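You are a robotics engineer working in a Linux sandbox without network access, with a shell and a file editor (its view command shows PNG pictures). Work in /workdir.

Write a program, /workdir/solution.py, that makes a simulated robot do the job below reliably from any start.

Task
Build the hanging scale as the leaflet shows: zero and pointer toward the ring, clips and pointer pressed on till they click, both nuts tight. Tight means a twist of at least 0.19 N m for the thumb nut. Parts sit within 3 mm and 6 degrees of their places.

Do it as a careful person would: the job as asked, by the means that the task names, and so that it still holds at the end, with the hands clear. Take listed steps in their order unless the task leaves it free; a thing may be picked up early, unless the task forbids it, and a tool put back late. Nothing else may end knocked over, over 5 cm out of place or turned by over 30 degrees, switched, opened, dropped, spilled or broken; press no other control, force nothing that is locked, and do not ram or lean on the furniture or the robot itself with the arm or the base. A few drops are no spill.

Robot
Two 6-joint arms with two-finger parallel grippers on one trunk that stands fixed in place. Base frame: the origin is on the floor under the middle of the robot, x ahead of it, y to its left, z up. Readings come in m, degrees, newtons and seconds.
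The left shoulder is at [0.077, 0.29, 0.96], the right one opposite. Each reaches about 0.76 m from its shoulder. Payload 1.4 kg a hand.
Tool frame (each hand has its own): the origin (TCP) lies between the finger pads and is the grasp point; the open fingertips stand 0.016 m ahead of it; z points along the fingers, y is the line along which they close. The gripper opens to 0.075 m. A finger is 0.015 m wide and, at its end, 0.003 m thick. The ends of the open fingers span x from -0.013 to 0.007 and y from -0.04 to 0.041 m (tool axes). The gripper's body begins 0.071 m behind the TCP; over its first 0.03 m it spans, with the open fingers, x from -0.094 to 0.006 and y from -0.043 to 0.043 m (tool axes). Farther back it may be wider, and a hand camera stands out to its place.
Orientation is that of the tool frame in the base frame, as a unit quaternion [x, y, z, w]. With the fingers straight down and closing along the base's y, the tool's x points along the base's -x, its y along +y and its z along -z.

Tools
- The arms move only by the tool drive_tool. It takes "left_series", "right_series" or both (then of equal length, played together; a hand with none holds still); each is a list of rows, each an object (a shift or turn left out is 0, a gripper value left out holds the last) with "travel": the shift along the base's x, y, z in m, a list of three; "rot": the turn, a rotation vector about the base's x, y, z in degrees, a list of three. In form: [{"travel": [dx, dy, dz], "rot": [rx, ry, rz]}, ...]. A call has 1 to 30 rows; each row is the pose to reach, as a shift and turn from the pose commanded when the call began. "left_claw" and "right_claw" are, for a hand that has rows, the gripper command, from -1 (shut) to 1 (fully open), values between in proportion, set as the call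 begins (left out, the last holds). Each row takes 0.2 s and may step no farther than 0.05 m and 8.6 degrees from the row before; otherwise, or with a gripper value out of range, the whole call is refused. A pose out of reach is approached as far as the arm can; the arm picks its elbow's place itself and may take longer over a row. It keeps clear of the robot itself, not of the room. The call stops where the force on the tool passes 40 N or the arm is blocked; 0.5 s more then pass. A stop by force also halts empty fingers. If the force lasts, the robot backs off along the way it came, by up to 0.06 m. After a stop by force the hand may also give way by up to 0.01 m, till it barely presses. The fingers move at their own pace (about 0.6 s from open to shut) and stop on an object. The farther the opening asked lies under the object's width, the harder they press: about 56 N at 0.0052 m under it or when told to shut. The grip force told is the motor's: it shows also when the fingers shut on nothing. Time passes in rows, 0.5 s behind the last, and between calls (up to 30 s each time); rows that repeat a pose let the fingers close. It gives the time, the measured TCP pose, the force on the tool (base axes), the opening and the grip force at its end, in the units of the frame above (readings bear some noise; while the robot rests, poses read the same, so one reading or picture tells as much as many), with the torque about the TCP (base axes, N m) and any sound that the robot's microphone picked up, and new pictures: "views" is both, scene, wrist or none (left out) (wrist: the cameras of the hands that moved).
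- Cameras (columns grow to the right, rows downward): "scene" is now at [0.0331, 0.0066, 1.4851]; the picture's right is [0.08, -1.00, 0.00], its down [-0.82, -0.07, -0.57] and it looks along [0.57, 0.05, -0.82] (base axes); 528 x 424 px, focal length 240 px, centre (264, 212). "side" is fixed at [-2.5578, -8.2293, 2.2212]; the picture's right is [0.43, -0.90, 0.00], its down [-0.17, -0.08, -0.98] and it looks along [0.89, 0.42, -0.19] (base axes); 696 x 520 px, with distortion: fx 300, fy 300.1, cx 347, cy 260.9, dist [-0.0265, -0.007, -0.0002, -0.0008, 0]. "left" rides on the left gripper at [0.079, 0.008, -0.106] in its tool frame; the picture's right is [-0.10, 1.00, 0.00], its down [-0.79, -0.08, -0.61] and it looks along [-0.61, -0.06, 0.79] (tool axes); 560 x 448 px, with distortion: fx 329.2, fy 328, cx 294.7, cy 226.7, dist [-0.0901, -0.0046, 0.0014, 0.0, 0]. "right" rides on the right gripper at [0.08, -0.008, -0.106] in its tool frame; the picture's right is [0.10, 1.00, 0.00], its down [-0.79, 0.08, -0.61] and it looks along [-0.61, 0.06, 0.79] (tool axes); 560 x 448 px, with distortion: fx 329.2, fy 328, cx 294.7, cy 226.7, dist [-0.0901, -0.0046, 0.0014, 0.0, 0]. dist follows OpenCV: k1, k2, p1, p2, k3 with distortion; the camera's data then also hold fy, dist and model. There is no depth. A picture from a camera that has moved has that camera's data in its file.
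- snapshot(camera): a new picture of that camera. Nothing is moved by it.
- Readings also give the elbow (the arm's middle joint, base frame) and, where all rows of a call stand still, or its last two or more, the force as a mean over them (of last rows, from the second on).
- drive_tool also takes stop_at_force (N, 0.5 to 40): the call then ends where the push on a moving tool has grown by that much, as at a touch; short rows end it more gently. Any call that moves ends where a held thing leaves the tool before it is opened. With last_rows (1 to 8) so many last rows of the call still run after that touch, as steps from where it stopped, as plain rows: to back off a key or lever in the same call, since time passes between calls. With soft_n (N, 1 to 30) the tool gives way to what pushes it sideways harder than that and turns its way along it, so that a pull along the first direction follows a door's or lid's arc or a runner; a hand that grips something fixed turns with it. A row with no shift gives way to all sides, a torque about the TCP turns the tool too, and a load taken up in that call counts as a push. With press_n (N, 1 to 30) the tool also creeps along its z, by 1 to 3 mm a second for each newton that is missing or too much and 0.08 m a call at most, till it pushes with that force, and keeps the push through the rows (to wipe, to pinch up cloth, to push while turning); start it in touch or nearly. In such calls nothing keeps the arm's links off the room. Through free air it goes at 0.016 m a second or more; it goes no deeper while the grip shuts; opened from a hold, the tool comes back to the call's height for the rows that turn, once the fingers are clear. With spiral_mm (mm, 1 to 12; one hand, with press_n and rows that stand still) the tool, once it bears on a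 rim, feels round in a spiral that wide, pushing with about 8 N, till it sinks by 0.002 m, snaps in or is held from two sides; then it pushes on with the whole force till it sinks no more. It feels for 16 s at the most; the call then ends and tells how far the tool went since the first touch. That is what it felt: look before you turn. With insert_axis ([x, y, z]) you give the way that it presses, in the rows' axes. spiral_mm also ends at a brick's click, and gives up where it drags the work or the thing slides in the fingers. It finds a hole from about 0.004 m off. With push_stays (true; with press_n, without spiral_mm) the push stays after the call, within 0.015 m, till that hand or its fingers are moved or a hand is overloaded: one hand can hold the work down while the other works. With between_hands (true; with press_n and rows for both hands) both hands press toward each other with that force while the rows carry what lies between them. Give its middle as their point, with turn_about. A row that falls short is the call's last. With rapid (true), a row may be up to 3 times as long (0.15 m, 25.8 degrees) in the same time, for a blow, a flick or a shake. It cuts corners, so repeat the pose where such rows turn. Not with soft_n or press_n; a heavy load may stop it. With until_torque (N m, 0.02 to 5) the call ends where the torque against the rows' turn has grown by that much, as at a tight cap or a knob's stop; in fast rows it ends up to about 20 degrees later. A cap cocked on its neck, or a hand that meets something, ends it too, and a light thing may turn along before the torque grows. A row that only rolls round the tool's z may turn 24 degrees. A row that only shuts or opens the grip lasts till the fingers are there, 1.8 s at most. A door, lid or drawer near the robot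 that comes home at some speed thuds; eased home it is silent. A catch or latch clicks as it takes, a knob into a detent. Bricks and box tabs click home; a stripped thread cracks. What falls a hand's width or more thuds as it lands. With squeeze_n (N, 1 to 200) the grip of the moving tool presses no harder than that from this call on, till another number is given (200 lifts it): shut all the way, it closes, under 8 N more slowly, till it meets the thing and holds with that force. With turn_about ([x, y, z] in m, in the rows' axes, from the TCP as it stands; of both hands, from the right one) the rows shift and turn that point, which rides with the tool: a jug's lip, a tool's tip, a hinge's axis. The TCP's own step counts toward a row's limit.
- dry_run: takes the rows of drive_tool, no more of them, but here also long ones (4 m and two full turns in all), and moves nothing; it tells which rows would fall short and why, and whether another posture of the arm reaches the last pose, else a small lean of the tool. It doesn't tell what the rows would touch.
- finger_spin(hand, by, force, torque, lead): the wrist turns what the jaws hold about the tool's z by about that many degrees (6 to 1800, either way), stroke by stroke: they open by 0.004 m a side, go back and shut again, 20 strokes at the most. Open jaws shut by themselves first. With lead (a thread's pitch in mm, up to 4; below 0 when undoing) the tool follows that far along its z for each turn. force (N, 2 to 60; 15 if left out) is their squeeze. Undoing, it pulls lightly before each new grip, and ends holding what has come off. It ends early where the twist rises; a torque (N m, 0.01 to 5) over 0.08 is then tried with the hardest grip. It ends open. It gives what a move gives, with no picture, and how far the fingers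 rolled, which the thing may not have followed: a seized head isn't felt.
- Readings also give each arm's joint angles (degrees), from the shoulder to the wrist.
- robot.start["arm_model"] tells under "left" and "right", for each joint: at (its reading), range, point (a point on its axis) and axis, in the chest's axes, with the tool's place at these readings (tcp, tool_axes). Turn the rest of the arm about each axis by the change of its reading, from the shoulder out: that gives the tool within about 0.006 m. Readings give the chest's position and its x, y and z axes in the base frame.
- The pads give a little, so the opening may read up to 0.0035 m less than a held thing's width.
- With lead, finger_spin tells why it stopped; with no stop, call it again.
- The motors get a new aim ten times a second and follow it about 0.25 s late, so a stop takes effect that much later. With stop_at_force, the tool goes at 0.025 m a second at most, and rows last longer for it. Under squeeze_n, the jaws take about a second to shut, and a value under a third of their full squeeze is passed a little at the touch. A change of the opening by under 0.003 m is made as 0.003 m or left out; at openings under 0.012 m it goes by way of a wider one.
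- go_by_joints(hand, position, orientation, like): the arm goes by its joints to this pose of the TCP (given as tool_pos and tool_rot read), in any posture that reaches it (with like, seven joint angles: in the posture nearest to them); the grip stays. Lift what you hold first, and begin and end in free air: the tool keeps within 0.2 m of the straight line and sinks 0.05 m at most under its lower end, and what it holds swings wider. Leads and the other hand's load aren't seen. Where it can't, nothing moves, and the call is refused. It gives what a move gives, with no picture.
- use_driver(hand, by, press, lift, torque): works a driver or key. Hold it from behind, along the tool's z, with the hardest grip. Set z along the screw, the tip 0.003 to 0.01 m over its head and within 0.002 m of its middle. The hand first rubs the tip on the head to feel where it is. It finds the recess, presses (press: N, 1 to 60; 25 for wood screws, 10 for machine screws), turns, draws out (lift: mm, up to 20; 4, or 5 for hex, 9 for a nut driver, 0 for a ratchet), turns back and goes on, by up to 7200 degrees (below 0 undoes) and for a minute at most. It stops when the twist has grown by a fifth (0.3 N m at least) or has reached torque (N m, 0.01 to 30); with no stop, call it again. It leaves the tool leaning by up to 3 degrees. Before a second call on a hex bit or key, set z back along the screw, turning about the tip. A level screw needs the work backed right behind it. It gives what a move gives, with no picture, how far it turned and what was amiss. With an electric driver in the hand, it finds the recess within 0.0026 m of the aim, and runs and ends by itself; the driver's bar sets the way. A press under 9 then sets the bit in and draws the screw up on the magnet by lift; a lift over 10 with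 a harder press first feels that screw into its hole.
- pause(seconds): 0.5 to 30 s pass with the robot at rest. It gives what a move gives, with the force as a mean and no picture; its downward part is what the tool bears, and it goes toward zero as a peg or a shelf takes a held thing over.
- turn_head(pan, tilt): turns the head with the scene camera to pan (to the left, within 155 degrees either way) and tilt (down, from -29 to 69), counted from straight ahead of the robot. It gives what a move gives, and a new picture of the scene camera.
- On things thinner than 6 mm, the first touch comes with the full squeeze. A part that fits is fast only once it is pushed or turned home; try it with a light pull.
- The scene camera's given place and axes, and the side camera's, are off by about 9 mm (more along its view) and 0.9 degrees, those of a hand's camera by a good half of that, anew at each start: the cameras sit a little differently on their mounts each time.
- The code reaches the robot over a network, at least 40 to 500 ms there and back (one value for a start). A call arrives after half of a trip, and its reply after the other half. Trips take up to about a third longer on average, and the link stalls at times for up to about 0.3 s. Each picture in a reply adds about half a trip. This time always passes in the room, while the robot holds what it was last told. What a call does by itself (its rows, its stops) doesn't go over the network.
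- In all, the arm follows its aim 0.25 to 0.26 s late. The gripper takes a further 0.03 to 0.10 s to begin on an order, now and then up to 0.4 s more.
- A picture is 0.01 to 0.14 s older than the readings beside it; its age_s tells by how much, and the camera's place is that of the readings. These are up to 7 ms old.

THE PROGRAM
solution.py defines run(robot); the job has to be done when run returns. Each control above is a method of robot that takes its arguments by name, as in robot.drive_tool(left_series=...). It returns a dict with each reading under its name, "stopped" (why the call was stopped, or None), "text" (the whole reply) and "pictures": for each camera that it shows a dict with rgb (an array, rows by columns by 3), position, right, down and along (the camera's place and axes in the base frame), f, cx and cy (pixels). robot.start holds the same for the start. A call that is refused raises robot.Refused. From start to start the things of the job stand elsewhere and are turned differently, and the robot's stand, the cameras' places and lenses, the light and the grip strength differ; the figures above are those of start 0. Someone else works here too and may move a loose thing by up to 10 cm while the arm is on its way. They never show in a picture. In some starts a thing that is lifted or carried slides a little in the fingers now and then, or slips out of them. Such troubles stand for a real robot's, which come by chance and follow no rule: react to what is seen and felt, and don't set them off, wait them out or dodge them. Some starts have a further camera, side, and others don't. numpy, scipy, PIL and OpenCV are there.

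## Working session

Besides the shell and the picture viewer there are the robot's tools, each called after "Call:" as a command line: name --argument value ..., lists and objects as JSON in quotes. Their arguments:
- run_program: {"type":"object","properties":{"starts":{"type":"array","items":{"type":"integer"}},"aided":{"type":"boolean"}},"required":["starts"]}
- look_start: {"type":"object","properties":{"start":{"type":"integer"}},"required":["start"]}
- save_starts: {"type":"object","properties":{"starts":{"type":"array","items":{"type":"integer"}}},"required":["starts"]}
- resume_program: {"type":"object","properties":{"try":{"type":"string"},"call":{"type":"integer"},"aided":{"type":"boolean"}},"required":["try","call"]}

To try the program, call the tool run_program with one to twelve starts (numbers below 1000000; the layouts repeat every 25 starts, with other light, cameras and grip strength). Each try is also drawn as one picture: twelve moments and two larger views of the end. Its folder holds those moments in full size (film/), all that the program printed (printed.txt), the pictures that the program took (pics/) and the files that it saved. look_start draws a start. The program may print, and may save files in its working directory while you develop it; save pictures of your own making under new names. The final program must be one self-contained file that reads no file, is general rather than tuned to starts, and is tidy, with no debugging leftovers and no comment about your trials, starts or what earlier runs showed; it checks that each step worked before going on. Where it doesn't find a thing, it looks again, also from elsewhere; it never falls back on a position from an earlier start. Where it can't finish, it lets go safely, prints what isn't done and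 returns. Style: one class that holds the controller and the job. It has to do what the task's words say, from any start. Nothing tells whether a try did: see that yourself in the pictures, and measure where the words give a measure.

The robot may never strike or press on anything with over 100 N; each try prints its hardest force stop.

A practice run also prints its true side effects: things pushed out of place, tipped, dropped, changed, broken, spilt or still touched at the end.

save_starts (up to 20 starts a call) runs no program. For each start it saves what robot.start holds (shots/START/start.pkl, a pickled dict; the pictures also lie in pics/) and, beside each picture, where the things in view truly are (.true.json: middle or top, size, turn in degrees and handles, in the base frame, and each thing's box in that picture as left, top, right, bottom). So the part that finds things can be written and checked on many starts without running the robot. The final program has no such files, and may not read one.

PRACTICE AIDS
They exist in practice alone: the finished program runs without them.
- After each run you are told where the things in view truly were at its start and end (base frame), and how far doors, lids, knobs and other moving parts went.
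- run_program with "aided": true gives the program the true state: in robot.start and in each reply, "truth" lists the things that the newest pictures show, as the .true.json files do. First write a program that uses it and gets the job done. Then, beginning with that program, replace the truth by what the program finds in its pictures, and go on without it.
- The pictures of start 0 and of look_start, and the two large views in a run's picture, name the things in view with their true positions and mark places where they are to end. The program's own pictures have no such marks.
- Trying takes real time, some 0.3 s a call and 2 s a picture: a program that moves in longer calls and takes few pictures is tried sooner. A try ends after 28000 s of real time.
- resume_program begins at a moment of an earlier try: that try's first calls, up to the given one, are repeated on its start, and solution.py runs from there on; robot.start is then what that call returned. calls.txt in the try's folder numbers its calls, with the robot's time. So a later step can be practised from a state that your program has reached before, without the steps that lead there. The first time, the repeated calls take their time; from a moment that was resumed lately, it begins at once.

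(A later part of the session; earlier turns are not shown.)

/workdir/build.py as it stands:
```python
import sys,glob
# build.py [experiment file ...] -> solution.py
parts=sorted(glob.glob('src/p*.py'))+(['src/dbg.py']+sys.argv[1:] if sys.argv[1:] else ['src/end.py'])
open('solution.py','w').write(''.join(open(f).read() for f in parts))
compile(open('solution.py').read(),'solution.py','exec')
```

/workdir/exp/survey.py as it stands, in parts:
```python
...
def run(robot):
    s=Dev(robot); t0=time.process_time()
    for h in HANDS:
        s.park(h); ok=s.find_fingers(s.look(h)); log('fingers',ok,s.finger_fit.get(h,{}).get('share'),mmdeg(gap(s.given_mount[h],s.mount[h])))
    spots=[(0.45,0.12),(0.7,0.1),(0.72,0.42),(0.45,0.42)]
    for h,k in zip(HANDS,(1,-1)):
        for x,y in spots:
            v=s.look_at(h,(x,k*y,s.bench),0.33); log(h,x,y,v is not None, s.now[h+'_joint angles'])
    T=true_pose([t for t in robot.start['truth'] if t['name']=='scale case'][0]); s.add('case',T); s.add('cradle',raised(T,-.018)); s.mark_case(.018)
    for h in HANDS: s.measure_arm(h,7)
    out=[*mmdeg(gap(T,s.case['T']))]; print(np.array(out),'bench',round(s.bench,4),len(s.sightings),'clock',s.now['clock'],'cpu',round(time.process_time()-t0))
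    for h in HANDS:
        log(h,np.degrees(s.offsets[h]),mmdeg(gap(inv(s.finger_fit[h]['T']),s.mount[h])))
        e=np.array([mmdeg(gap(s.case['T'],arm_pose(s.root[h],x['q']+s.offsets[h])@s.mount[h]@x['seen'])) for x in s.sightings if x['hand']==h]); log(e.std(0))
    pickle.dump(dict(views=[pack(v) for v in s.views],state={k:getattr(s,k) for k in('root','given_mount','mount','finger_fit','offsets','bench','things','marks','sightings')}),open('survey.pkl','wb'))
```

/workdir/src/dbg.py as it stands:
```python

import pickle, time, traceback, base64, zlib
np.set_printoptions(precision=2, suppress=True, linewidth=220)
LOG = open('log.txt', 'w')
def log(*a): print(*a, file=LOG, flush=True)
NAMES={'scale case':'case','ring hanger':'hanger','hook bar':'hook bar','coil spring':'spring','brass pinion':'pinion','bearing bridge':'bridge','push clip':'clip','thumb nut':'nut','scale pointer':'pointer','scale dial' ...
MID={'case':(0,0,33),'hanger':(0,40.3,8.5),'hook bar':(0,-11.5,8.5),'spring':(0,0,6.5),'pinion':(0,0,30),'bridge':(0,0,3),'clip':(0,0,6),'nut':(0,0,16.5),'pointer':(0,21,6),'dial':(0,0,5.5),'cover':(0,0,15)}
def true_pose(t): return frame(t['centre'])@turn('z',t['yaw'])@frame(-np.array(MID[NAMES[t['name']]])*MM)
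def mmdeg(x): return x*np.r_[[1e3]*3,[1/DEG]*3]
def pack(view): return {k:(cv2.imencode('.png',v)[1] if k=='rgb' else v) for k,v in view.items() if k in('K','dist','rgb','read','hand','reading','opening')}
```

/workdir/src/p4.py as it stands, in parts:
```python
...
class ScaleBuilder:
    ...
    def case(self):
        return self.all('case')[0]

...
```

View /workdir/v/a.png

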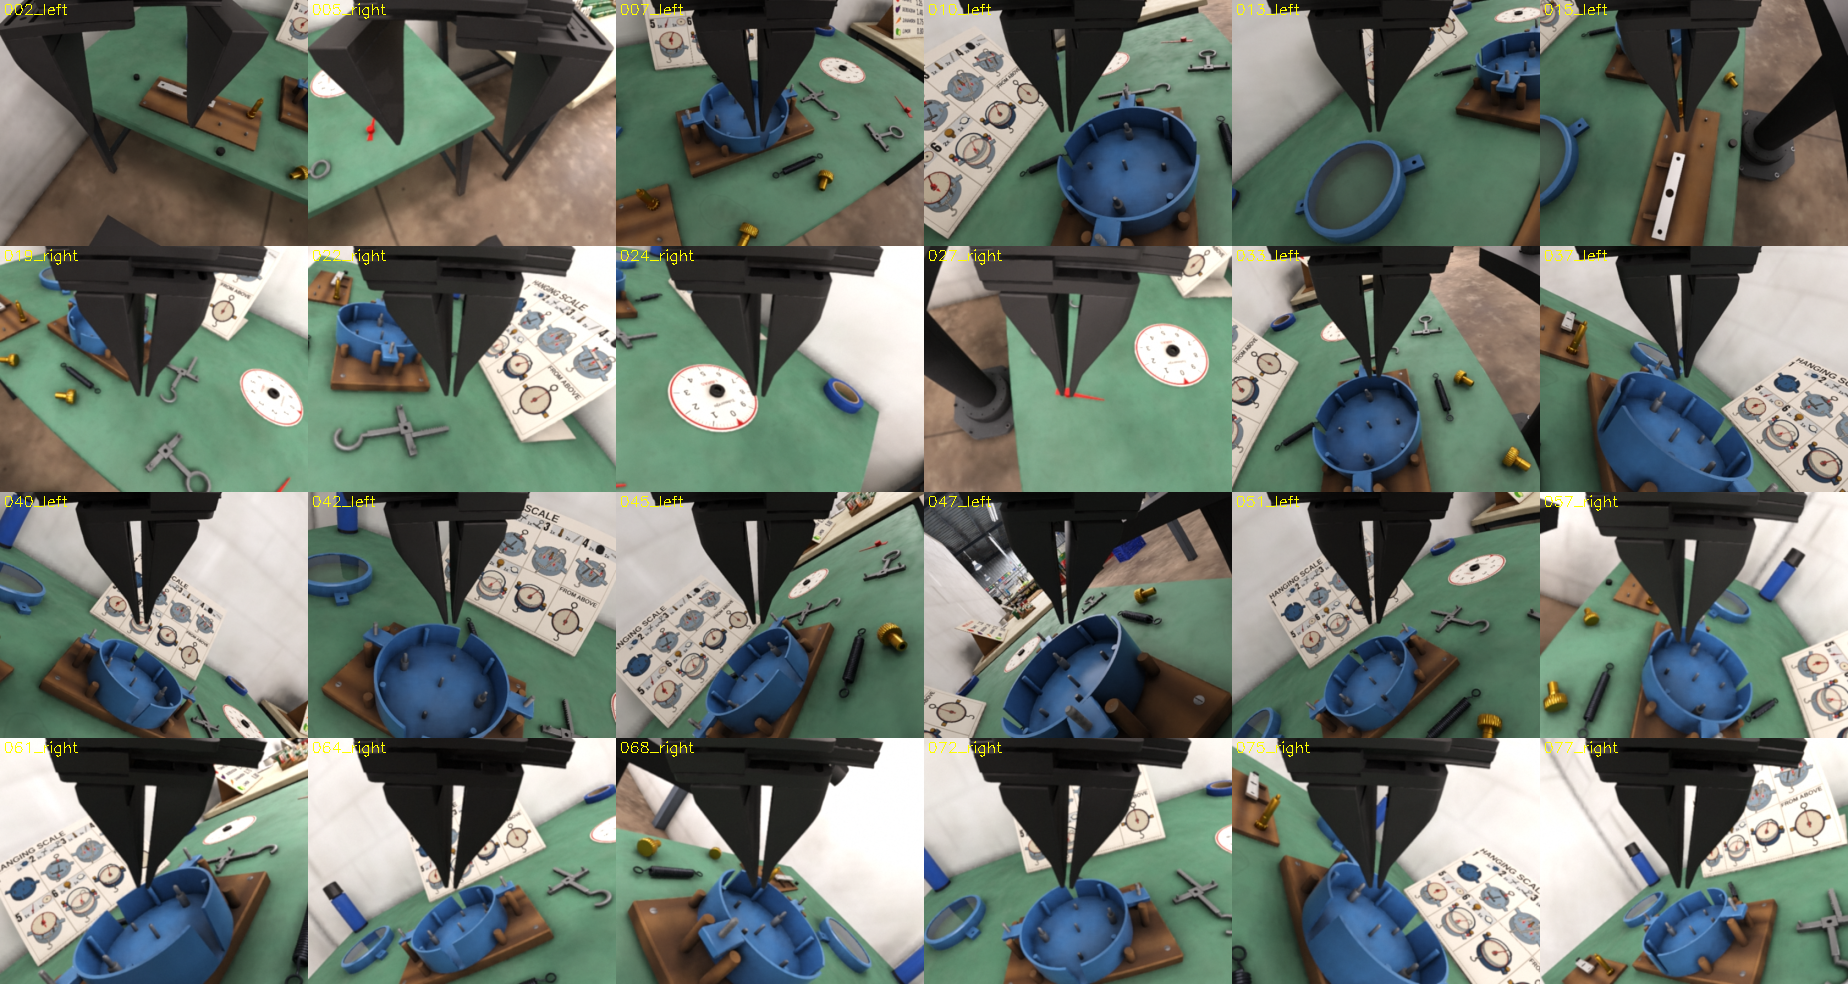

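```bash
cd /workdir; sed -i 's/spots=\[.*/spots=[(0.42,0.1),(0.66,0.1),(0.68,0.42),(0.43,0.45)]/; s/,s.bench),0.33)/,s.bench),0.38)/' exp/survey.py; python build.py exp/survey.py
```

```text
(no output)
```

Call:
run_program --starts '[1,2,3,4,7,9,14,17,18,21,22,23]' --aided true

```text
start 1: the program ran to its end; ended at 101 s after 55 calls; force stops 0; side effects: none; picture: runs/014_start1/film.png
truly, at the start (base frame, m): ring hanger middle [0.38, -0.341, 0.748], turned 132.0 degrees; hook bar middle [0.61, -0.223, 0.748], turned 91.0 degrees; coil spring middle [0.504, -0.358, 0.746], turned 180.0 degrees; coil spring middle [0.409, -0.163, 0.746], turned -175.0 degrees; brass pinion middle [0.47, 0.145, 0.778], turned -90.0 degrees; bearing bridge middle [0.47, 0.292, 0.76], turned -90.0 degrees; scale dial middle [0.635, -0.494, 0.745], turned -101.0 degrees; glazed cover middle [0.686, 0.278, 0.755], turned 88.0 degrees; scale pointer middle [0.703, -0.332, 0.746], turned -81.0 degrees; push clip middle [0.473, 0.478, 0.746], turned 177.0 degrees; thumb nut middle [0.429, 0.287, 0.761], turned -95.0 degrees; push clip middle [0.447, 0.033, 0.746], turned 124.0 degrees; thumb nut middle [0.371, 0.15, 0.753], turned 180.0 degrees; scale case middle [0.575, -0.05, 0.791], turned -90.0 degrees
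truly, at the end (base frame, m): ring hanger middle [0.38, -0.341, 0.748], turned 132.0 degrees; hook bar middle [0.61, -0.223, 0.748], turned 91.0 degrees; coil spring middle [0.504, -0.358, 0.746], turned 180.0 degrees; coil spring middle [0.409, -0.163, 0.746], turned -175.0 degrees; brass pinion middle [0.47, 0.145, 0.778], turned -90.0 degrees; bearing bridge middle [0.47, 0.292, 0.76], turned -90.0 degrees; scale dial middle [0.635, -0.494, 0.745], turned -101.0 degrees; glazed cover middle [0.686, 0.278, 0.755], turned 88.0 degrees; scale pointer middle [0.703, -0.332, 0.746], turned -81.0 degrees; thumb nut middle [0.429, 0.287, 0.761], turned -95.0 degrees; push clip middle [0.447, 0.033, 0.746], turned 124.0 degrees; thumb nut middle [0.371, 0.15, 0.753], turned 180.0 degrees; scale case middle [0.575, -0.05, 0.791], turned -90.0 degrees; leaflet middle [0.91, -0.136, 0.873], turned -104.0 degrees
[-18.64  -3.54   2.62   0.     0.    -0.67] bench 0.7426 14 clock 100.5 cpu 5

start 2: the program ran to its end; ended at 118 s after 56 calls; force stops 0; side effects: none; picture: runs/014_start2/film.png
truly, at the start (base frame, m): ring hanger middle [0.387, -0.351, 0.748], turned -4.0 degrees; hook bar middle [0.671, -0.201, 0.748], turned -80.0 degrees; coil spring middle [0.406, -0.081, 0.746], turned 37.0 degrees; coil spring middle [0.474, -0.272, 0.746], turned -163.0 degrees; brass pinion middle [0.47, 0.195, 0.778], turned -90.0 degrees; bearing bridge middle [0.47, 0.342, 0.76], turned -90.0 degrees; scale dial middle [0.639, -0.415, 0.745], turned -124.0 degrees; glazed cover middle [0.71, 0.354, 0.755], turned 166.0 degrees; scale pointer middle [0.41, -0.498, 0.746], turned 92.0 degrees; push clip middle [0.407, 0.472, 0.746], turned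 -163.0 degrees; thumb nut middle [0.428, 0.377, 0.761], turned -40.0 degrees; push clip middle [0.446, 0.464, 0.746], turned 74.0 degrees; thumb nut middle [0.403, 0.056, 0.753], turned 164.0 degrees; scale case middle [0.575, 0.0, 0.791], turned -90.0 degrees
truly, at the end (base frame, m): ring hanger middle [0.387, -0.351, 0.748], turned -4.0 degrees; hook bar middle [0.671, -0.201, 0.748], turned -80.0 degrees; coil spring middle [0.406, -0.081, 0.746], turned 37.0 degrees; coil spring middle [0.474, -0.272, 0.746], turned -163.0 degrees; brass pinion middle [0.47, 0.195, 0.778], turned -90.0 degrees; bearing bridge middle [0.47, 0.342, 0.76], turned -90.0 degrees; scale dial middle [0.639, -0.415, 0.745], turned -124.0 degrees; glazed cover middle [0.71, 0.354, 0.755], turned 166.0 degrees; scale pointer middle [0.41, -0.498, 0.746], turned 92.0 degrees; thumb nut middle [0.428, 0.377, 0.761], turned -40.0 degrees; push clip middle [0.446, 0.464, 0.746], turned 74.0 degrees; thumb nut middle [0.403, 0.056, 0.753], turned 164.0 degrees; scale case middle [0.575, 0.0, 0.791], turned -90.0 degrees
[ 6.7  31.47 -3.96  0.    0.    3.7 ] bench 0.736 13 clock 117.9 cpu 5

start 3: the program ran to its end; ended at 133 s after 58 calls; force stops 0; side effects: none; picture: runs/014_start3/film.png
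truly, at the start (base frame, m): ring hanger middle [0.482, -0.264, 0.748], turned 27.0 degrees; hook bar middle [0.753, -0.204, 0.748], turned -83.0 degrees; coil spring middle [0.465, 0.113, 0.746], turned -82.0 degrees; coil spring middle [0.453, -0.414, 0.746], turned 11.0 degrees; brass pinion middle [0.52, 0.195, 0.778], turned -90.0 degrees; bearing bridge middle [0.501, 0.339, 0.757], turned -75.0 degrees; scale dial middle [0.72, -0.37, 0.745], turned -96.0 degrees; glazed cover middle [0.705, 0.35, 0.755], turned 98.0 degrees; scale pointer middle [0.577, -0.473, 0.746], turned -40.0 degrees; push clip middle [0.429, 0.247, 0.746], turned 103.0 degrees; thumb nut middle [0.419, 0.356, 0.753], turned -55.0 degrees; push clip middle [0.447, 0.188, 0.754], turned 46.0 degrees; thumb nut middle [0.485, 0.507, 0.753], turned -104.0 degrees; scale case middle [0.625, 0.0, 0.791], turned -90.0 degrees
truly, at the end (base frame, m): ring hanger middle [0.482, -0.264, 0.748], turned 27.0 degrees; hook bar middle [0.753, -0.204, 0.748], turned -83.0 degrees; coil spring middle [0.465, 0.113, 0.746], turned -82.0 degrees; coil spring middle [0.453, -0.414, 0.746], turned 11.0 degrees; brass pinion middle [0.52, 0.195, 0.778], turned -90.0 degrees; bearing bridge middle [0.501, 0.339, 0.757], turned -75.0 degrees; scale dial middle [0.72, -0.37, 0.745], turned -96.0 degrees; glazed cover middle [0.705, 0.35, 0.755], turned 98.0 degrees; scale pointer middle [0.577, -0.473, 0.746], turned -40.0 degrees; push clip middle [0.429, 0.247, 0.746], turned 103.0 degrees; thumb nut middle [0.419, 0.356, 0.753], turned -55.0 degrees; push clip middle [0.447, 0.188, 0.754], turned 46.0 degrees; thumb nut middle [0.485, 0.507, 0.753], turned -104.0 degrees; scale case middle [0.625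, 0.0, 0.791], turned -90.0 degrees
[-2.96 -1.62  0.01  0.    0.   -0.22] bench 0.74 13 clock 131.8 cpu 5

start 4: the program crashed; ended at 30 s after 21 calls; force stops 0; side effects: none; picture: runs/014_start4/film.png
truly, at the start (base frame, m): ring hanger middle [0.418, -0.323, 0.748], turned -2.0 degrees; hook bar middle [0.71, -0.263, 0.748], turned -9.0 degrees; coil spring middle [0.404, -0.101, 0.746], turned -51.0 degrees; coil spring middle [0.429, -0.173, 0.746], turned -83.0 degrees; brass pinion middle [0.47, 0.195, 0.778], turned -90.0 degrees; bearing bridge middle [0.451, 0.287, 0.759], turned -91.0 degrees; scale dial middle [0.656, -0.489, 0.745], turned -146.0 degrees; glazed cover middle [0.739, 0.328, 0.755], turned 81.0 degrees; scale pointer middle [0.434, -0.474, 0.746], turned -3.0 degrees; push clip middle [0.456, 0.018, 0.746], turned -31.0 degrees; thumb nut middle [0.408, 0.066, 0.753], turned -104.0 degrees; thumb nut middle [0.411, 0.006, 0.753], turned -111.0 degrees
truly, at the end (base frame, m): ring hanger middle [0.418, -0.323, 0.748], turned -2.0 degrees; hook bar middle [0.71, -0.263, 0.748], turned -9.0 degrees; coil spring middle [0.404, -0.101, 0.746], turned -51.0 degrees; coil spring middle [0.429, -0.173, 0.746], turned -83.0 degrees; brass pinion middle [0.47, 0.195, 0.778], turned -90.0 degrees; bearing bridge middle [0.451, 0.287, 0.759], turned -91.0 degrees; scale dial middle [0.656, -0.489, 0.745], turned -146.0 degrees; glazed cover middle [0.739, 0.328, 0.755], turned 81.0 degrees; scale pointer middle [0.434, -0.474, 0.746], turned -3.0 degrees; push clip middle [0.456, 0.018, 0.746], turned -31.0 degrees; thumb nut middle [0.408, 0.066, 0.753], turned -104.0 degrees; push clip middle [0.737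, 0.069, 0.746], turned 171.0 degrees; thumb nut middle [0.411, 0.006, 0.753], turned -111.0 degrees
Traceback (most recent call last):
  File "solution.py", line 843, in run
    T=true_pose([t for t in robot.start['truth'] if t['name']=='scale case'][0]); s.add('case',T); s.add('cradle',raised(T,-.018)); s.mark_case(.018)
                ~~~~~~~~~~~~~~~~~~~~~~~~~~~~~~~~~~~~~~~~~~~~~~~~~~~~~~~~~~~~^^^
IndexError: list index out of range

start 7: the program crashed; ended at 30 s after 21 calls; force stops 0; side effects: none; picture: runs/014_start7/film.png
truly, at the start (base frame, m): ring hanger middle [0.508, -0.321, 0.748], turned -4.0 degrees; hook bar middle [0.677, -0.221, 0.748], turned -97.0 degrees; coil spring middle [0.463, -0.171, 0.746], turned 39.0 degrees; coil spring middle [0.451, -0.03, 0.746], turned 155.0 degrees; brass pinion middle [0.52, 0.195, 0.778], turned -90.0 degrees; bearing bridge middle [0.52, 0.342, 0.76], turned -90.0 degrees; scale dial middle [0.726, -0.419, 0.745], turned -158.0 degrees; glazed cover middle [0.753, 0.272, 0.755], turned -106.0 degrees; scale pointer middle [0.593, -0.447, 0.746], turned 178.0 degrees; push clip middle [0.503, 0.108, 0.746], turned 79.0 degrees; thumb nut middle [0.415, 0.374, 0.753], turned 52.0 degrees; thumb nut middle [0.507, 0.454, 0.753], turned 0.0 degrees
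truly, at the end (base frame, m): ring hanger middle [0.508, -0.321, 0.748], turned -4.0 degrees; hook bar middle [0.677, -0.221, 0.748], turned -97.0 degrees; coil spring middle [0.463, -0.171, 0.746], turned 39.0 degrees; coil spring middle [0.451, -0.03, 0.746], turned 155.0 degrees; brass pinion middle [0.52, 0.195, 0.778], turned -90.0 degrees; bearing bridge middle [0.52, 0.342, 0.76], turned -90.0 degrees; scale dial middle [0.726, -0.419, 0.745], turned -158.0 degrees; glazed cover middle [0.753, 0.272, 0.755], turned -106.0 degrees; scale pointer middle [0.593, -0.447, 0.746], turned 178.0 degrees; push clip middle [0.503, 0.108, 0.746], turned 79.0 degrees; thumb nut middle [0.415, 0.374, 0.753], turned 52.0 degrees; push clip middle [0.57, 0.222, 0.746], turned 143.0 degrees; thumb nut middle [0.507, 0.454, 0.753], turned 0.0 degrees
Traceback (most recent call last):
  File "solution.py", line 843, in run
    T=true_pose([t for t in robot.start['truth'] if t['name']=='scale case'][0]); s.add('case',T); s.add('cradle',raised(T,-.018)); s.mark_case(.018)
                ~~~~~~~~~~~~~~~~~~~~~~~~~~~~~~~~~~~~~~~~~~~~~~~~~~~~~~~~~~~~^^^
IndexError: list index out of range

start 9: the program ran to its end; ended at 107 s after 58 calls; force stops 0; side effects: none; picture: runs/014_start9/film.png
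truly, at the start (base frame, m): ring hanger middle [0.528, -0.372, 0.748], turned -17.0 degrees; hook bar middle [0.676, -0.2, 0.748], turned -92.0 degrees; coil spring middle [0.716, -0.007, 0.746], turned -160.0 degrees; coil spring middle [0.418, -0.062, 0.746], turned 85.0 degrees; brass pinion middle [0.47, 0.195, 0.778], turned -90.0 degrees; bearing bridge middle [0.436, 0.342, 0.751], turned -93.0 degrees; scale dial middle [0.707, -0.436, 0.745], turned -95.0 degrees; glazed cover middle [0.637, 0.371, 0.755], turned 72.0 degrees; scale pointer middle [0.541, -0.503, 0.746], turned 17.0 degrees; push clip middle [0.374, 0.394, 0.746], turned -132.0 degrees; thumb nut middle [0.478, 0.473, 0.753], turned -178.0 degrees; push clip middle [0.432, 0.509, 0.746], turned 166.0 degrees; thumb nut middle [0.394, 0.115, 0.753], turned -10.0 degrees; scale case middle [0.575, 0.0, 0.791], turned -90.0 degrees
truly, at the end (base frame, m): ring hanger middle [0.528, -0.372, 0.748], turned -17.0 degrees; hook bar middle [0.676, -0.2, 0.748], turned -92.0 degrees; coil spring middle [0.716, -0.007, 0.746], turned -160.0 degrees; coil spring middle [0.418, -0.062, 0.746], turned 85.0 degrees; brass pinion middle [0.47, 0.195, 0.778], turned -90.0 degrees; bearing bridge middle [0.436, 0.342, 0.751], turned -93.0 degrees; scale dial middle [0.707, -0.436, 0.745], turned -95.0 degrees; glazed cover middle [0.637, 0.371, 0.755], turned 72.0 degrees; thumb nut middle [0.478, 0.473, 0.753], turned -178.0 degrees; thumb nut middle [0.394, 0.115, 0.753], turned -10.0 degrees; scale case middle [0.575, 0.0, 0.791], turned -90.0 degrees
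[-6.39  2.07 -1.11  0.    0.   -0.19] bench 0.7389 13 clock 107.3 cpu 5

start 14: the program crashed; ended at 30 s after 21 calls; force stops 0; side effects: none; picture: runs/014_start14/film.png
truly, at the start (base frame, m): ring hanger middle [0.579, -0.335, 0.748], turned 15.0 degrees; hook bar middle [0.711, -0.197, 0.748], turned -81.0 degrees; coil spring middle [0.492, -0.328, 0.746], turned -170.0 degrees; coil spring middle [0.501, -0.163, 0.746], turned 3.0 degrees; brass pinion middle [0.57, 0.195, 0.778], turned -90.0 degrees; bearing bridge middle [0.551, 0.291, 0.759], turned -82.0 degrees; scale dial middle [0.738, -0.424, 0.745], turned -89.0 degrees; glazed cover middle [0.779, 0.417, 0.755], turned 77.0 degrees; scale pointer middle [0.526, -0.524, 0.746], turned 119.0 degrees; push clip middle [0.469, 0.32, 0.746], turned 14.0 degrees; thumb nut middle [0.507, 0.51, 0.753], turned 31.0 degrees; push clip middle [0.53, 0.113, 0.746], turned 62.0 degrees; thumb nut middle [0.522, 0.045, 0.753], turned -66.0 degrees
truly, at the end (base frame, m): ring hanger middle [0.579, -0.335, 0.748], turned 15.0 degrees; hook bar middle [0.711, -0.197, 0.748], turned -81.0 degrees; coil spring middle [0.492, -0.328, 0.746], turned -170.0 degrees; coil spring middle [0.501, -0.163, 0.746], turned 3.0 degrees; brass pinion middle [0.57, 0.195, 0.778], turned -90.0 degrees; bearing bridge middle [0.551, 0.291, 0.759], turned -82.0 degrees; scale dial middle [0.738, -0.424, 0.745], turned -89.0 degrees; glazed cover middle [0.779, 0.417, 0.755], turned 77.0 degrees; scale pointer middle [0.526, -0.524, 0.746], turned 119.0 degrees; push clip middle [0.469, 0.32, 0.746], turned 14.0 degrees; thumb nut middle [0.507, 0.51, 0.753], turned 31.0 degrees; push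 clip middle [0.53, 0.113, 0.746], turned 62.0 degrees; thumb nut middle [0.522, 0.045, 0.753], turned -66.0 degrees
Traceback (most recent call last):
  File "solution.py", line 843, in run
    T=true_pose([t for t in robot.start['truth'] if t['name']=='scale case'][0]); s.add('case',T); s.add('cradle',raised(T,-.018)); s.mark_case(.018)
                ~~~~~~~~~~~~~~~~~~~~~~~~~~~~~~~~~~~~~~~~~~~~~~~~~~~~~~~~~~~~^^^
IndexError: list index out of range

start 17: the program ran to its end; ended at 114 s after 56 calls; force stops 0; side effects: none; picture: runs/014_start17/film.png
truly, at the start (base frame, m): ring hanger middle [0.409, -0.204, 0.748], turned 131.0 degrees; hook bar middle [0.576, -0.144, 0.748], turned -77.0 degrees; coil spring middle [0.44, -0.021, 0.746], turned 108.0 degrees; coil spring middle [0.455, 0.105, 0.746], turned -138.0 degrees; brass pinion middle [0.47, 0.295, 0.778], turned -90.0 degrees; bearing bridge middle [0.468, 0.44, 0.76], turned -91.0 degrees; scale dial middle [0.64, -0.345, 0.745], turned 121.0 degrees; glazed cover middle [0.672, 0.464, 0.755], turned -176.0 degrees; scale pointer middle [0.502, -0.283, 0.746], turned -5.0 degrees; push clip middle [0.428, 0.393, 0.754], turned -13.0 degrees; thumb nut middle [0.66, 0.325, 0.753], turned 78.0 degrees; push clip middle [0.353, 0.383, 0.746], turned -123.0 degrees; thumb nut middle [0.417, 0.35, 0.764], turned -90.0 degrees; scale case middle [0.575, 0.1, 0.791], turned -90.0 degrees
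truly, at the end (base frame, m): ring hanger middle [0.409, -0.204, 0.748], turned 131.0 degrees; hook bar middle [0.576, -0.144, 0.748], turned -77.0 degrees; coil spring middle [0.44, -0.021, 0.746], turned 108.0 degrees; coil spring middle [0.455, 0.105, 0.746], turned -138.0 degrees; brass pinion middle [0.47, 0.295, 0.778], turned -90.0 degrees; bearing bridge middle [0.468, 0.44, 0.76], turned -91.0 degrees; scale dial middle [0.64, -0.345, 0.745], turned 121.0 degrees; glazed cover middle [0.672, 0.464, 0.755], turned -176.0 degrees; scale pointer middle [0.502, -0.283, 0.746], turned -5.0 degrees; thumb nut middle [0.66, 0.325, 0.753], turned 78.0 degrees; push clip middle [0.353, 0.383, 0.746], turned -123.0 degrees; thumb nut middle [0.417, 0.35, 0.764], turned -90.0 degrees; scale case middle [0.575, 0.1, 0.791], turned -90.0 degrees; leaflet middle [0.855, 0.012, 0.873], turned -97.0 degrees
[-0.3  18.37 -3.88  0.    0.    1.85] bench 0.7361 14 clock 113.3 cpu 5

start 18: the program ran to its end; ended at 105 s after 57 calls; force stops 0; side effects: none; picture: runs/014_start18/film.png
truly, at the start (base frame, m): ring hanger middle [0.41, -0.365, 0.748], turned -136.0 degrees; hook bar middle [0.62, -0.022, 0.748], turned 88.0 degrees; coil spring middle [0.372, 0.281, 0.746], turned 12.0 degrees; coil spring middle [0.391, -0.164, 0.746], turned -139.0 degrees; brass pinion middle [0.42, 0.395, 0.778], turned -90.0 degrees; bearing bridge middle [0.42, 0.542, 0.76], turned -90.0 degrees; scale dial middle [0.622, -0.237, 0.745], turned -94.0 degrees; glazed cover middle [0.692, 0.594, 0.755], turned 166.0 degrees; scale pointer middle [0.361, -0.015, 0.746], turned 10.0 degrees; thumb nut middle [0.382, 0.518, 0.761], turned -79.0 degrees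; push clip middle [0.327, 0.549, 0.748], turned -101.0 degrees; thumb nut middle [0.518, 0.371, 0.753], turned -82.0 degrees; scale case middle [0.525, 0.2, 0.791], turned -90.0 degrees
truly, at the end (base frame, m): ring hanger middle [0.41, -0.365, 0.748], turned -136.0 degrees; hook bar middle [0.62, -0.022, 0.748], turned 88.0 degrees; coil spring middle [0.372, 0.281, 0.746], turned 12.0 degrees; coil spring middle [0.391, -0.164, 0.746], turned -139.0 degrees; brass pinion middle [0.42, 0.395, 0.778], turned -90.0 degrees; bearing bridge middle [0.42, 0.542, 0.76], turned -90.0 degrees; scale dial middle [0.622, -0.237, 0.745], turned -94.0 degrees; glazed cover middle [0.692, 0.594, 0.755], turned 166.0 degrees; scale pointer middle [0.361, -0.015, 0.746], turned 10.0 degrees; push clip middle [0.65, 0.235, 0.746], turned -157.0 degrees; thumb nut middle [0.382, 0.518, 0.761], turned -79.0 degrees; push clip middle [0.327, 0.549, 0.748], turned -101.0 degrees; thumb nut middle [0.518, 0.371, 0.753], turned -82.0 degrees; scale case middle [0.525, 0.2, 0.791], turned -90.0 degrees; leaflet middle [0.871, 0.103, 0.873], turned -85.0 degrees
[ -2.19 -12.47  -1.52   0.     0.    -1.4 ] bench 0.7385 14 clock 105.1 cpu 5

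start 21: the program ran to its end; ended at 101 s after 54 calls; force stops 0; side effects: none; picture: runs/014_start21/film.png
truly, at the start (base frame, m): ring hanger middle [0.467, -0.281, 0.748], turned -87.0 degrees; hook bar middle [0.549, -0.174, 0.748], turned -86.0 degrees; coil spring middle [0.459, 0.047, 0.746], turned -34.0 degrees; coil spring middle [0.419, -0.06, 0.746], turned -118.0 degrees; brass pinion middle [0.47, 0.245, 0.778], turned -90.0 degrees; bearing bridge middle [0.443, 0.344, 0.756], turned -91.0 degrees; scale dial middle [0.634, -0.359, 0.745], turned 178.0 degrees; glazed cover middle [0.726, 0.408, 0.755], turned 52.0 degrees; scale pointer middle [0.404, -0.408, 0.746], turned 137.0 degrees; push clip middle [0.404, 0.355, 0.754], turned 37.0 degrees; thumb nut middle [0.36, 0.254, 0.751], turned -173.0 degrees; push clip middle [0.459, 0.177, 0.746], turned -27.0 degrees; thumb nut middle [0.398, 0.15, 0.753], turned 61.0 degrees; scale case middle [0.575, 0.05, 0.791], turned -90.0 degrees
truly, at the end (base frame, m): ring hanger middle [0.467, -0.281, 0.748], turned -87.0 degrees; hook bar middle [0.549, -0.174, 0.748], turned -86.0 degrees; coil spring middle [0.459, 0.047, 0.746], turned -34.0 degrees; coil spring middle [0.419, -0.06, 0.746], turned -118.0 degrees; brass pinion middle [0.47, 0.245, 0.778], turned -90.0 degrees; bearing bridge middle [0.443, 0.344, 0.756], turned -91.0 degrees; scale dial middle [0.634, -0.359, 0.745], turned 178.0 degrees; glazed cover middle [0.726, 0.408, 0.755], turned 52.0 degrees; push clip middle [0.404, 0.355, 0.754], turned 37.0 degrees; thumb nut middle [0.36, 0.254, 0.751], turned -173.0 degrees; push clip middle [0.459, 0.177, 0.746], turned -27.0 degrees; thumb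 nut middle [0.398, 0.15, 0.753], turned 61.0 degrees; scale case middle [0.575, 0.05, 0.791], turned -90.0 degrees; leaflet middle [0.921, -0.043, 0.873], turned -82.0 degrees
[-8.02  7.35 -1.31  0.    0.    0.78] bench 0.7387 13 clock 100.3 cpu 5

start 22: the program ran to its end; ended at 129 s after 58 calls; force stops 0; side effects: none; picture: runs/014_start22/film.png
truly, at the start (base frame, m): ring hanger middle [0.417, -0.38, 0.748], turned 133.0 degrees; hook bar middle [0.726, 0.162, 0.748], turned 175.0 degrees; coil spring middle [0.407, 0.198, 0.746], turned 146.0 degrees; coil spring middle [0.414, -0.094, 0.746], turned -3.0 degrees; brass pinion middle [0.47, 0.345, 0.778], turned -90.0 degrees; bearing bridge middle [0.462, 0.492, 0.76], turned -94.0 degrees; scale dial middle [0.688, -0.324, 0.745], turned -99.0 degrees; glazed cover middle [0.649, 0.516, 0.755], turned 108.0 degrees; scale pointer middle [0.735, -0.094, 0.746], turned -67.0 degrees; push clip middle [0.556, 0.322, 0.746], turned -138.0 degrees; thumb nut middle [0.432, 0.035, 0.753], turned 140.0 degrees; push clip middle [0.734, 0.294, 0.746], turned -125.0 degrees; thumb nut middle [0.402, 0.584, 0.754], turned 97.0 degrees; scale case middle [0.575, 0.15, 0.791], turned -90.0 degrees
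truly, at the end (base frame, m): ring hanger middle [0.417, -0.38, 0.748], turned 133.0 degrees; hook bar middle [0.726, 0.162, 0.748], turned 175.0 degrees; coil spring middle [0.407, 0.198, 0.746], turned 146.0 degrees; coil spring middle [0.414, -0.094, 0.746], turned -3.0 degrees; brass pinion middle [0.47, 0.345, 0.778], turned -90.0 degrees; bearing bridge middle [0.462, 0.492, 0.76], turned -94.0 degrees; scale dial middle [0.688, -0.324, 0.745], turned -99.0 degrees; glazed cover middle [0.649, 0.516, 0.755], turned 108.0 degrees; scale pointer middle [0.735, -0.094, 0.746], turned -67.0 degrees; thumb nut middle [0.432, 0.035, 0.753], turned 140.0 degrees; thumb nut middle [0.402, 0.584, 0.754], turned 97.0 degrees; scale case middle [0.575, 0.15, 0.791], turned -90.0 degrees
[ 7.87 -8.9  -1.39  0.    0.   -0.95] bench 0.7386 12 clock 128.3 cpu 5

start 23: the program crashed; ended at 30 s after 21 calls; force stops 0; side effects: none; picture: runs/014_start23/film.png
truly, at the start (base frame, m): ring hanger middle [0.442, -0.205, 0.748], turned -164.0 degrees; hook bar middle [0.616, -0.114, 0.748], turned 84.0 degrees; coil spring middle [0.438, -0.001, 0.746], turned -16.0 degrees; coil spring middle [0.426, 0.194, 0.746], turned 140.0 degrees; brass pinion middle [0.47, 0.345, 0.778], turned -90.0 degrees; bearing bridge middle [0.449, 0.46, 0.759], turned -79.0 degrees; scale dial middle [0.753, -0.302, 0.745], turned 46.0 degrees; glazed cover middle [0.785, 0.478, 0.755], turned 150.0 degrees; scale pointer middle [0.492, -0.354, 0.746], turned -101.0 degrees; push clip middle [0.516, 0.355, 0.746], turned -53.0 degrees; thumb nut middle [0.592, 0.408, 0.753], turned -148.0 degrees; push clip middle [0.371, 0.381, 0.746], turned 78.0 degrees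; thumb nut middle [0.578, 0.323, 0.753], turned -60.0 degrees
truly, at the end (base frame, m): ring hanger middle [0.442, -0.205, 0.748], turned -164.0 degrees; hook bar middle [0.616, -0.114, 0.748], turned 84.0 degrees; coil spring middle [0.438, -0.001, 0.746], turned -16.0 degrees; coil spring middle [0.426, 0.194, 0.746], turned 140.0 degrees; brass pinion middle [0.47, 0.345, 0.778], turned -90.0 degrees; bearing bridge middle [0.449, 0.46, 0.759], turned -79.0 degrees; scale dial middle [0.753, -0.302, 0.745], turned 46.0 degrees; glazed cover middle [0.785, 0.478, 0.755], turned 150.0 degrees; scale pointer middle [0.492, -0.354, 0.746], turned -101.0 degrees; push clip middle [0.516, 0.355, 0.746], turned -53.0 degrees; thumb nut middle [0.592, 0.408, 0.753], turned -148.0 degrees; push clip middle [0.371, 0.381, 0.746], turned 78.0 degrees; thumb nut middle [0.578, 0.323, 0.753], turned -60.0 degrees
Traceback (most recent call last):
  File "solution.py", line 843, in run
    T=true_pose([t for t in robot.start['truth'] if t['name']=='scale case'][0]); s.add('case',T); s.add('cradle',raised(T,-.018)); s.mark_case(.018)
                ~~~~~~~~~~~~~~~~~~~~~~~~~~~~~~~~~~~~~~~~~~~~~~~~~~~~~~~~~~~~^^^
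IndexError: list index out of range
```

```bash
cd /workdir
for s in 2 17; do tail -18 runs/014_start$s/log.txt; done; for s in 1 3 9 18 21 22; do head -2 runs/014_start$s/log.txt | cut -c1-20 | tr '\n' ' '; tail -4 runs/014_start$s/log.txt | paste - - ; done
```

```text
see left case 0.69 642 [13.9  -5.23  9.05 -0.24 -3.64  0.97]
see left case 0.72 749 [-1.35 -9.54  6.77 -2.11 -1.66 -0.41]
see left case 0.76 666 [ 0.9  -2.75  0.66 -0.77  0.29 -0.07]
see left case 0.67 577 [-0.15  1.82  0.37  0.27  0.02 -0.26]
see left case 0.67 606 [-0.49 -1.28 -0.76 -0.15 -0.25 -0.09]
see left case 0.69 673 [-0.58  0.28 -0.12 -0.24 -0.2   0.2 ]
see left case 0.68 598 [ 0.42  3.34  1.61 -0.01  0.12  0.01]
see right case 0.65 426 [  3.09 -15.36 -15.19  -2.36   5.17  -0.26]
see right case 0.6 619 [ 1.98  4.76 -1.87  0.43  0.7   0.43]
see right case 0.5 383 [-2.82  1.51 -4.81  0.24 -0.    0.11]
see right case 0.66 548 [ 1.79 -2.78 -0.61  0.18  0.02 -0.17]
see right case 0.72 680 [ 0.52 -0.57 -0.4   0.    0.17 -0.12]
see right case 0.64 621 [ 0.94  2.66 -1.48  0.29 -0.13  0.27]
see right case 0.67 551 [ 0.32 -1.2   1.58  0.12  0.36 -0.02]
left [ 4.28 -0.65 -0.83 -4.08 -1.59  1.48] [ 0.39 -0.87  0.51 -0.18 -0.29 -0.28]
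[0.58 1.17 0.85 0.14 0.11 0.16]
right [ 3.38  0.19 -0.55  5.48 -0.14 -1.31] [ 0.27 -0.63  0.51 -0.15 -0.28 -0.21]
[0.74 1.16 0.76 0.09 0.19 0.13]
see left case 0.73 633 [  5.26 -13.15   5.25  -2.15  -1.41  -1.29]
see left case 0.67 670 [-3.03  1.36 -0.77  0.82  0.66  0.82]
see left case 0.7 544 [ 1.91  2.01 -2.05  0.   -0.33 -0.02]
see left case 0.79 734 [-0.65 -0.12  0.57 -0.36  0.32 -0.22]
see left case 0.6 492 [ 0.98  0.84  0.8  -0.22  0.35  0.08]
see left case 0.57 557 [ 0.96 -0.56 -0.14  0.1  -0.27 -0.09]
see left case 0.71 598 [-0.84 -0.39  1.49 -0.45  0.69 -0.13]
see right case 0.58 430 [ 0.58 -8.24 -9.41 -1.01  2.64  3.03]
see right case 0.6 661 [ 1.57  3.46  3.24  0.96 -0.1   0.06]
see right case 0.71 528 [ 0.03  0.09  2.1   0.3  -0.2   0.33]
see right case 0.63 562 [ 1.1  -2.05  0.01  0.02 -0.02  0.11]
see right case 0.76 705 [-0.74 -0.89  0.94 -0.07  0.42  0.11]
see right case 0.65 631 [ 0.33 -0.01 -1.49  0.19 -0.16  0.5 ]
see right case 0.63 482 [-0.12  0.76 -0.33  0.08 -0.15  0.07]
left [ 1.78 -0.12 -0.89 -2.14  1.55 -0.88] [-0.22  0.49  0.08  0.11  0.07  0.17]
[0.67 0.69 0.89 0.16 0.22 0.13]
right [ 2.63 -0.37 -0.12  2.65 -2.53  2.1 ] [ 0.38  1.27  0.19  0.27 -0.21  0.4 ]
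[0.32 0.81 0.91 0.09 0.17 0.18]
fingers True 0.84558 fingers True 0.82720 left [-0.47 -0.62  0.21 -4.73  0.98 -0.28] [-0.04 -0.31 -0.09 -0.07  0.05 -0.1 ]	[5.28 2.04 1.52 0.15 0.18 0.2 ]
right [-1.43  0.25  0.02 -5.58  1.54 -0.05] [ 0.28  0.41  0.16  0.09 -0.16  0.14]	[0.81 0.56 0.49 0.12 0.13 0.16]
fingers True 0.88172 fingers True 0.84645 left [ 0.49  0.06  0.14 -1.28 -0.68 -1.72] [-0.19  0.46 -0.14  0.1   0.11  0.16]	[0.51 0.64 0.52 0.15 0.12 0.17]
right [-0.99 -0.27 -0.1  -1.85  1.59 -1.55] [ 0.19 -0.78  0.15 -0.18 -0.13 -0.23]	[0.58 0.84 0.76 0.1  0.25 0.2 ]
fingers True 0.89230 fingers True 0.83018 left [-0.09 -0.39 -0.5  -2.06  1.12  3.28] [ 0.16 -1.   -0.02 -0.22 -0.06 -0.32]	[0.76 0.86 0.59 0.05 0.17 0.08]
right [ 0.01 -0.57 -0.22 -2.43 -0.12 -1.24] [ 0.44 -0.2   0.35 -0.04 -0.31 -0.06]	[0.89 1.21 0.97 0.12 0.18 0.29]
fingers True 0.83838 fingers True 0.92156 left [-1.58  0.47 -0.21  0.49  0.76 -2.66] [ 0.1  -0.26  0.03 -0.06 -0.06 -0.1 ]	[0.75 0.59 0.37 0.19 0.18 0.19]
right [-1.53 -0.43 -0.74 -4.73 -1.16 -0.06] [ 0.03 -0.61  0.29 -0.14 -0.08 -0.19]	[3.45 1.14 0.93 0.15 0.23 0.2 ]
fingers True 0.84584 fingers True 0.80350 left [ 0.84 -0.07 -0.38 -3.48  1.5  -3.99] [-0.05  0.67 -0.05  0.15  0.    0.2 ]	[0.47 0.7  0.82 0.1  0.18 0.16]
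right [ 1.64 -0.21 -0.13 -1.23 -3.02  2.19] [ 0.46  0.28  0.34  0.05 -0.34  0.11]	[0.89 0.91 0.71 0.08 0.21 0.22]
fingers True 0.87272 fingers True 0.81786 left [-1.17  0.05  0.17  2.28  0.58  1.28] [ 0.   -1.04 -0.16 -0.25  0.06 -0.34]	[0.59 0.76 0.59 0.1  0.16 0.2 ]
right [-1.04 -0.43 -0.26 -0.62 -0.45 -0.29] [-0.2  -1.21  0.05 -0.29  0.07 -0.42]	[0.97 0.89 0.45 0.11 0.04 0.11]
```

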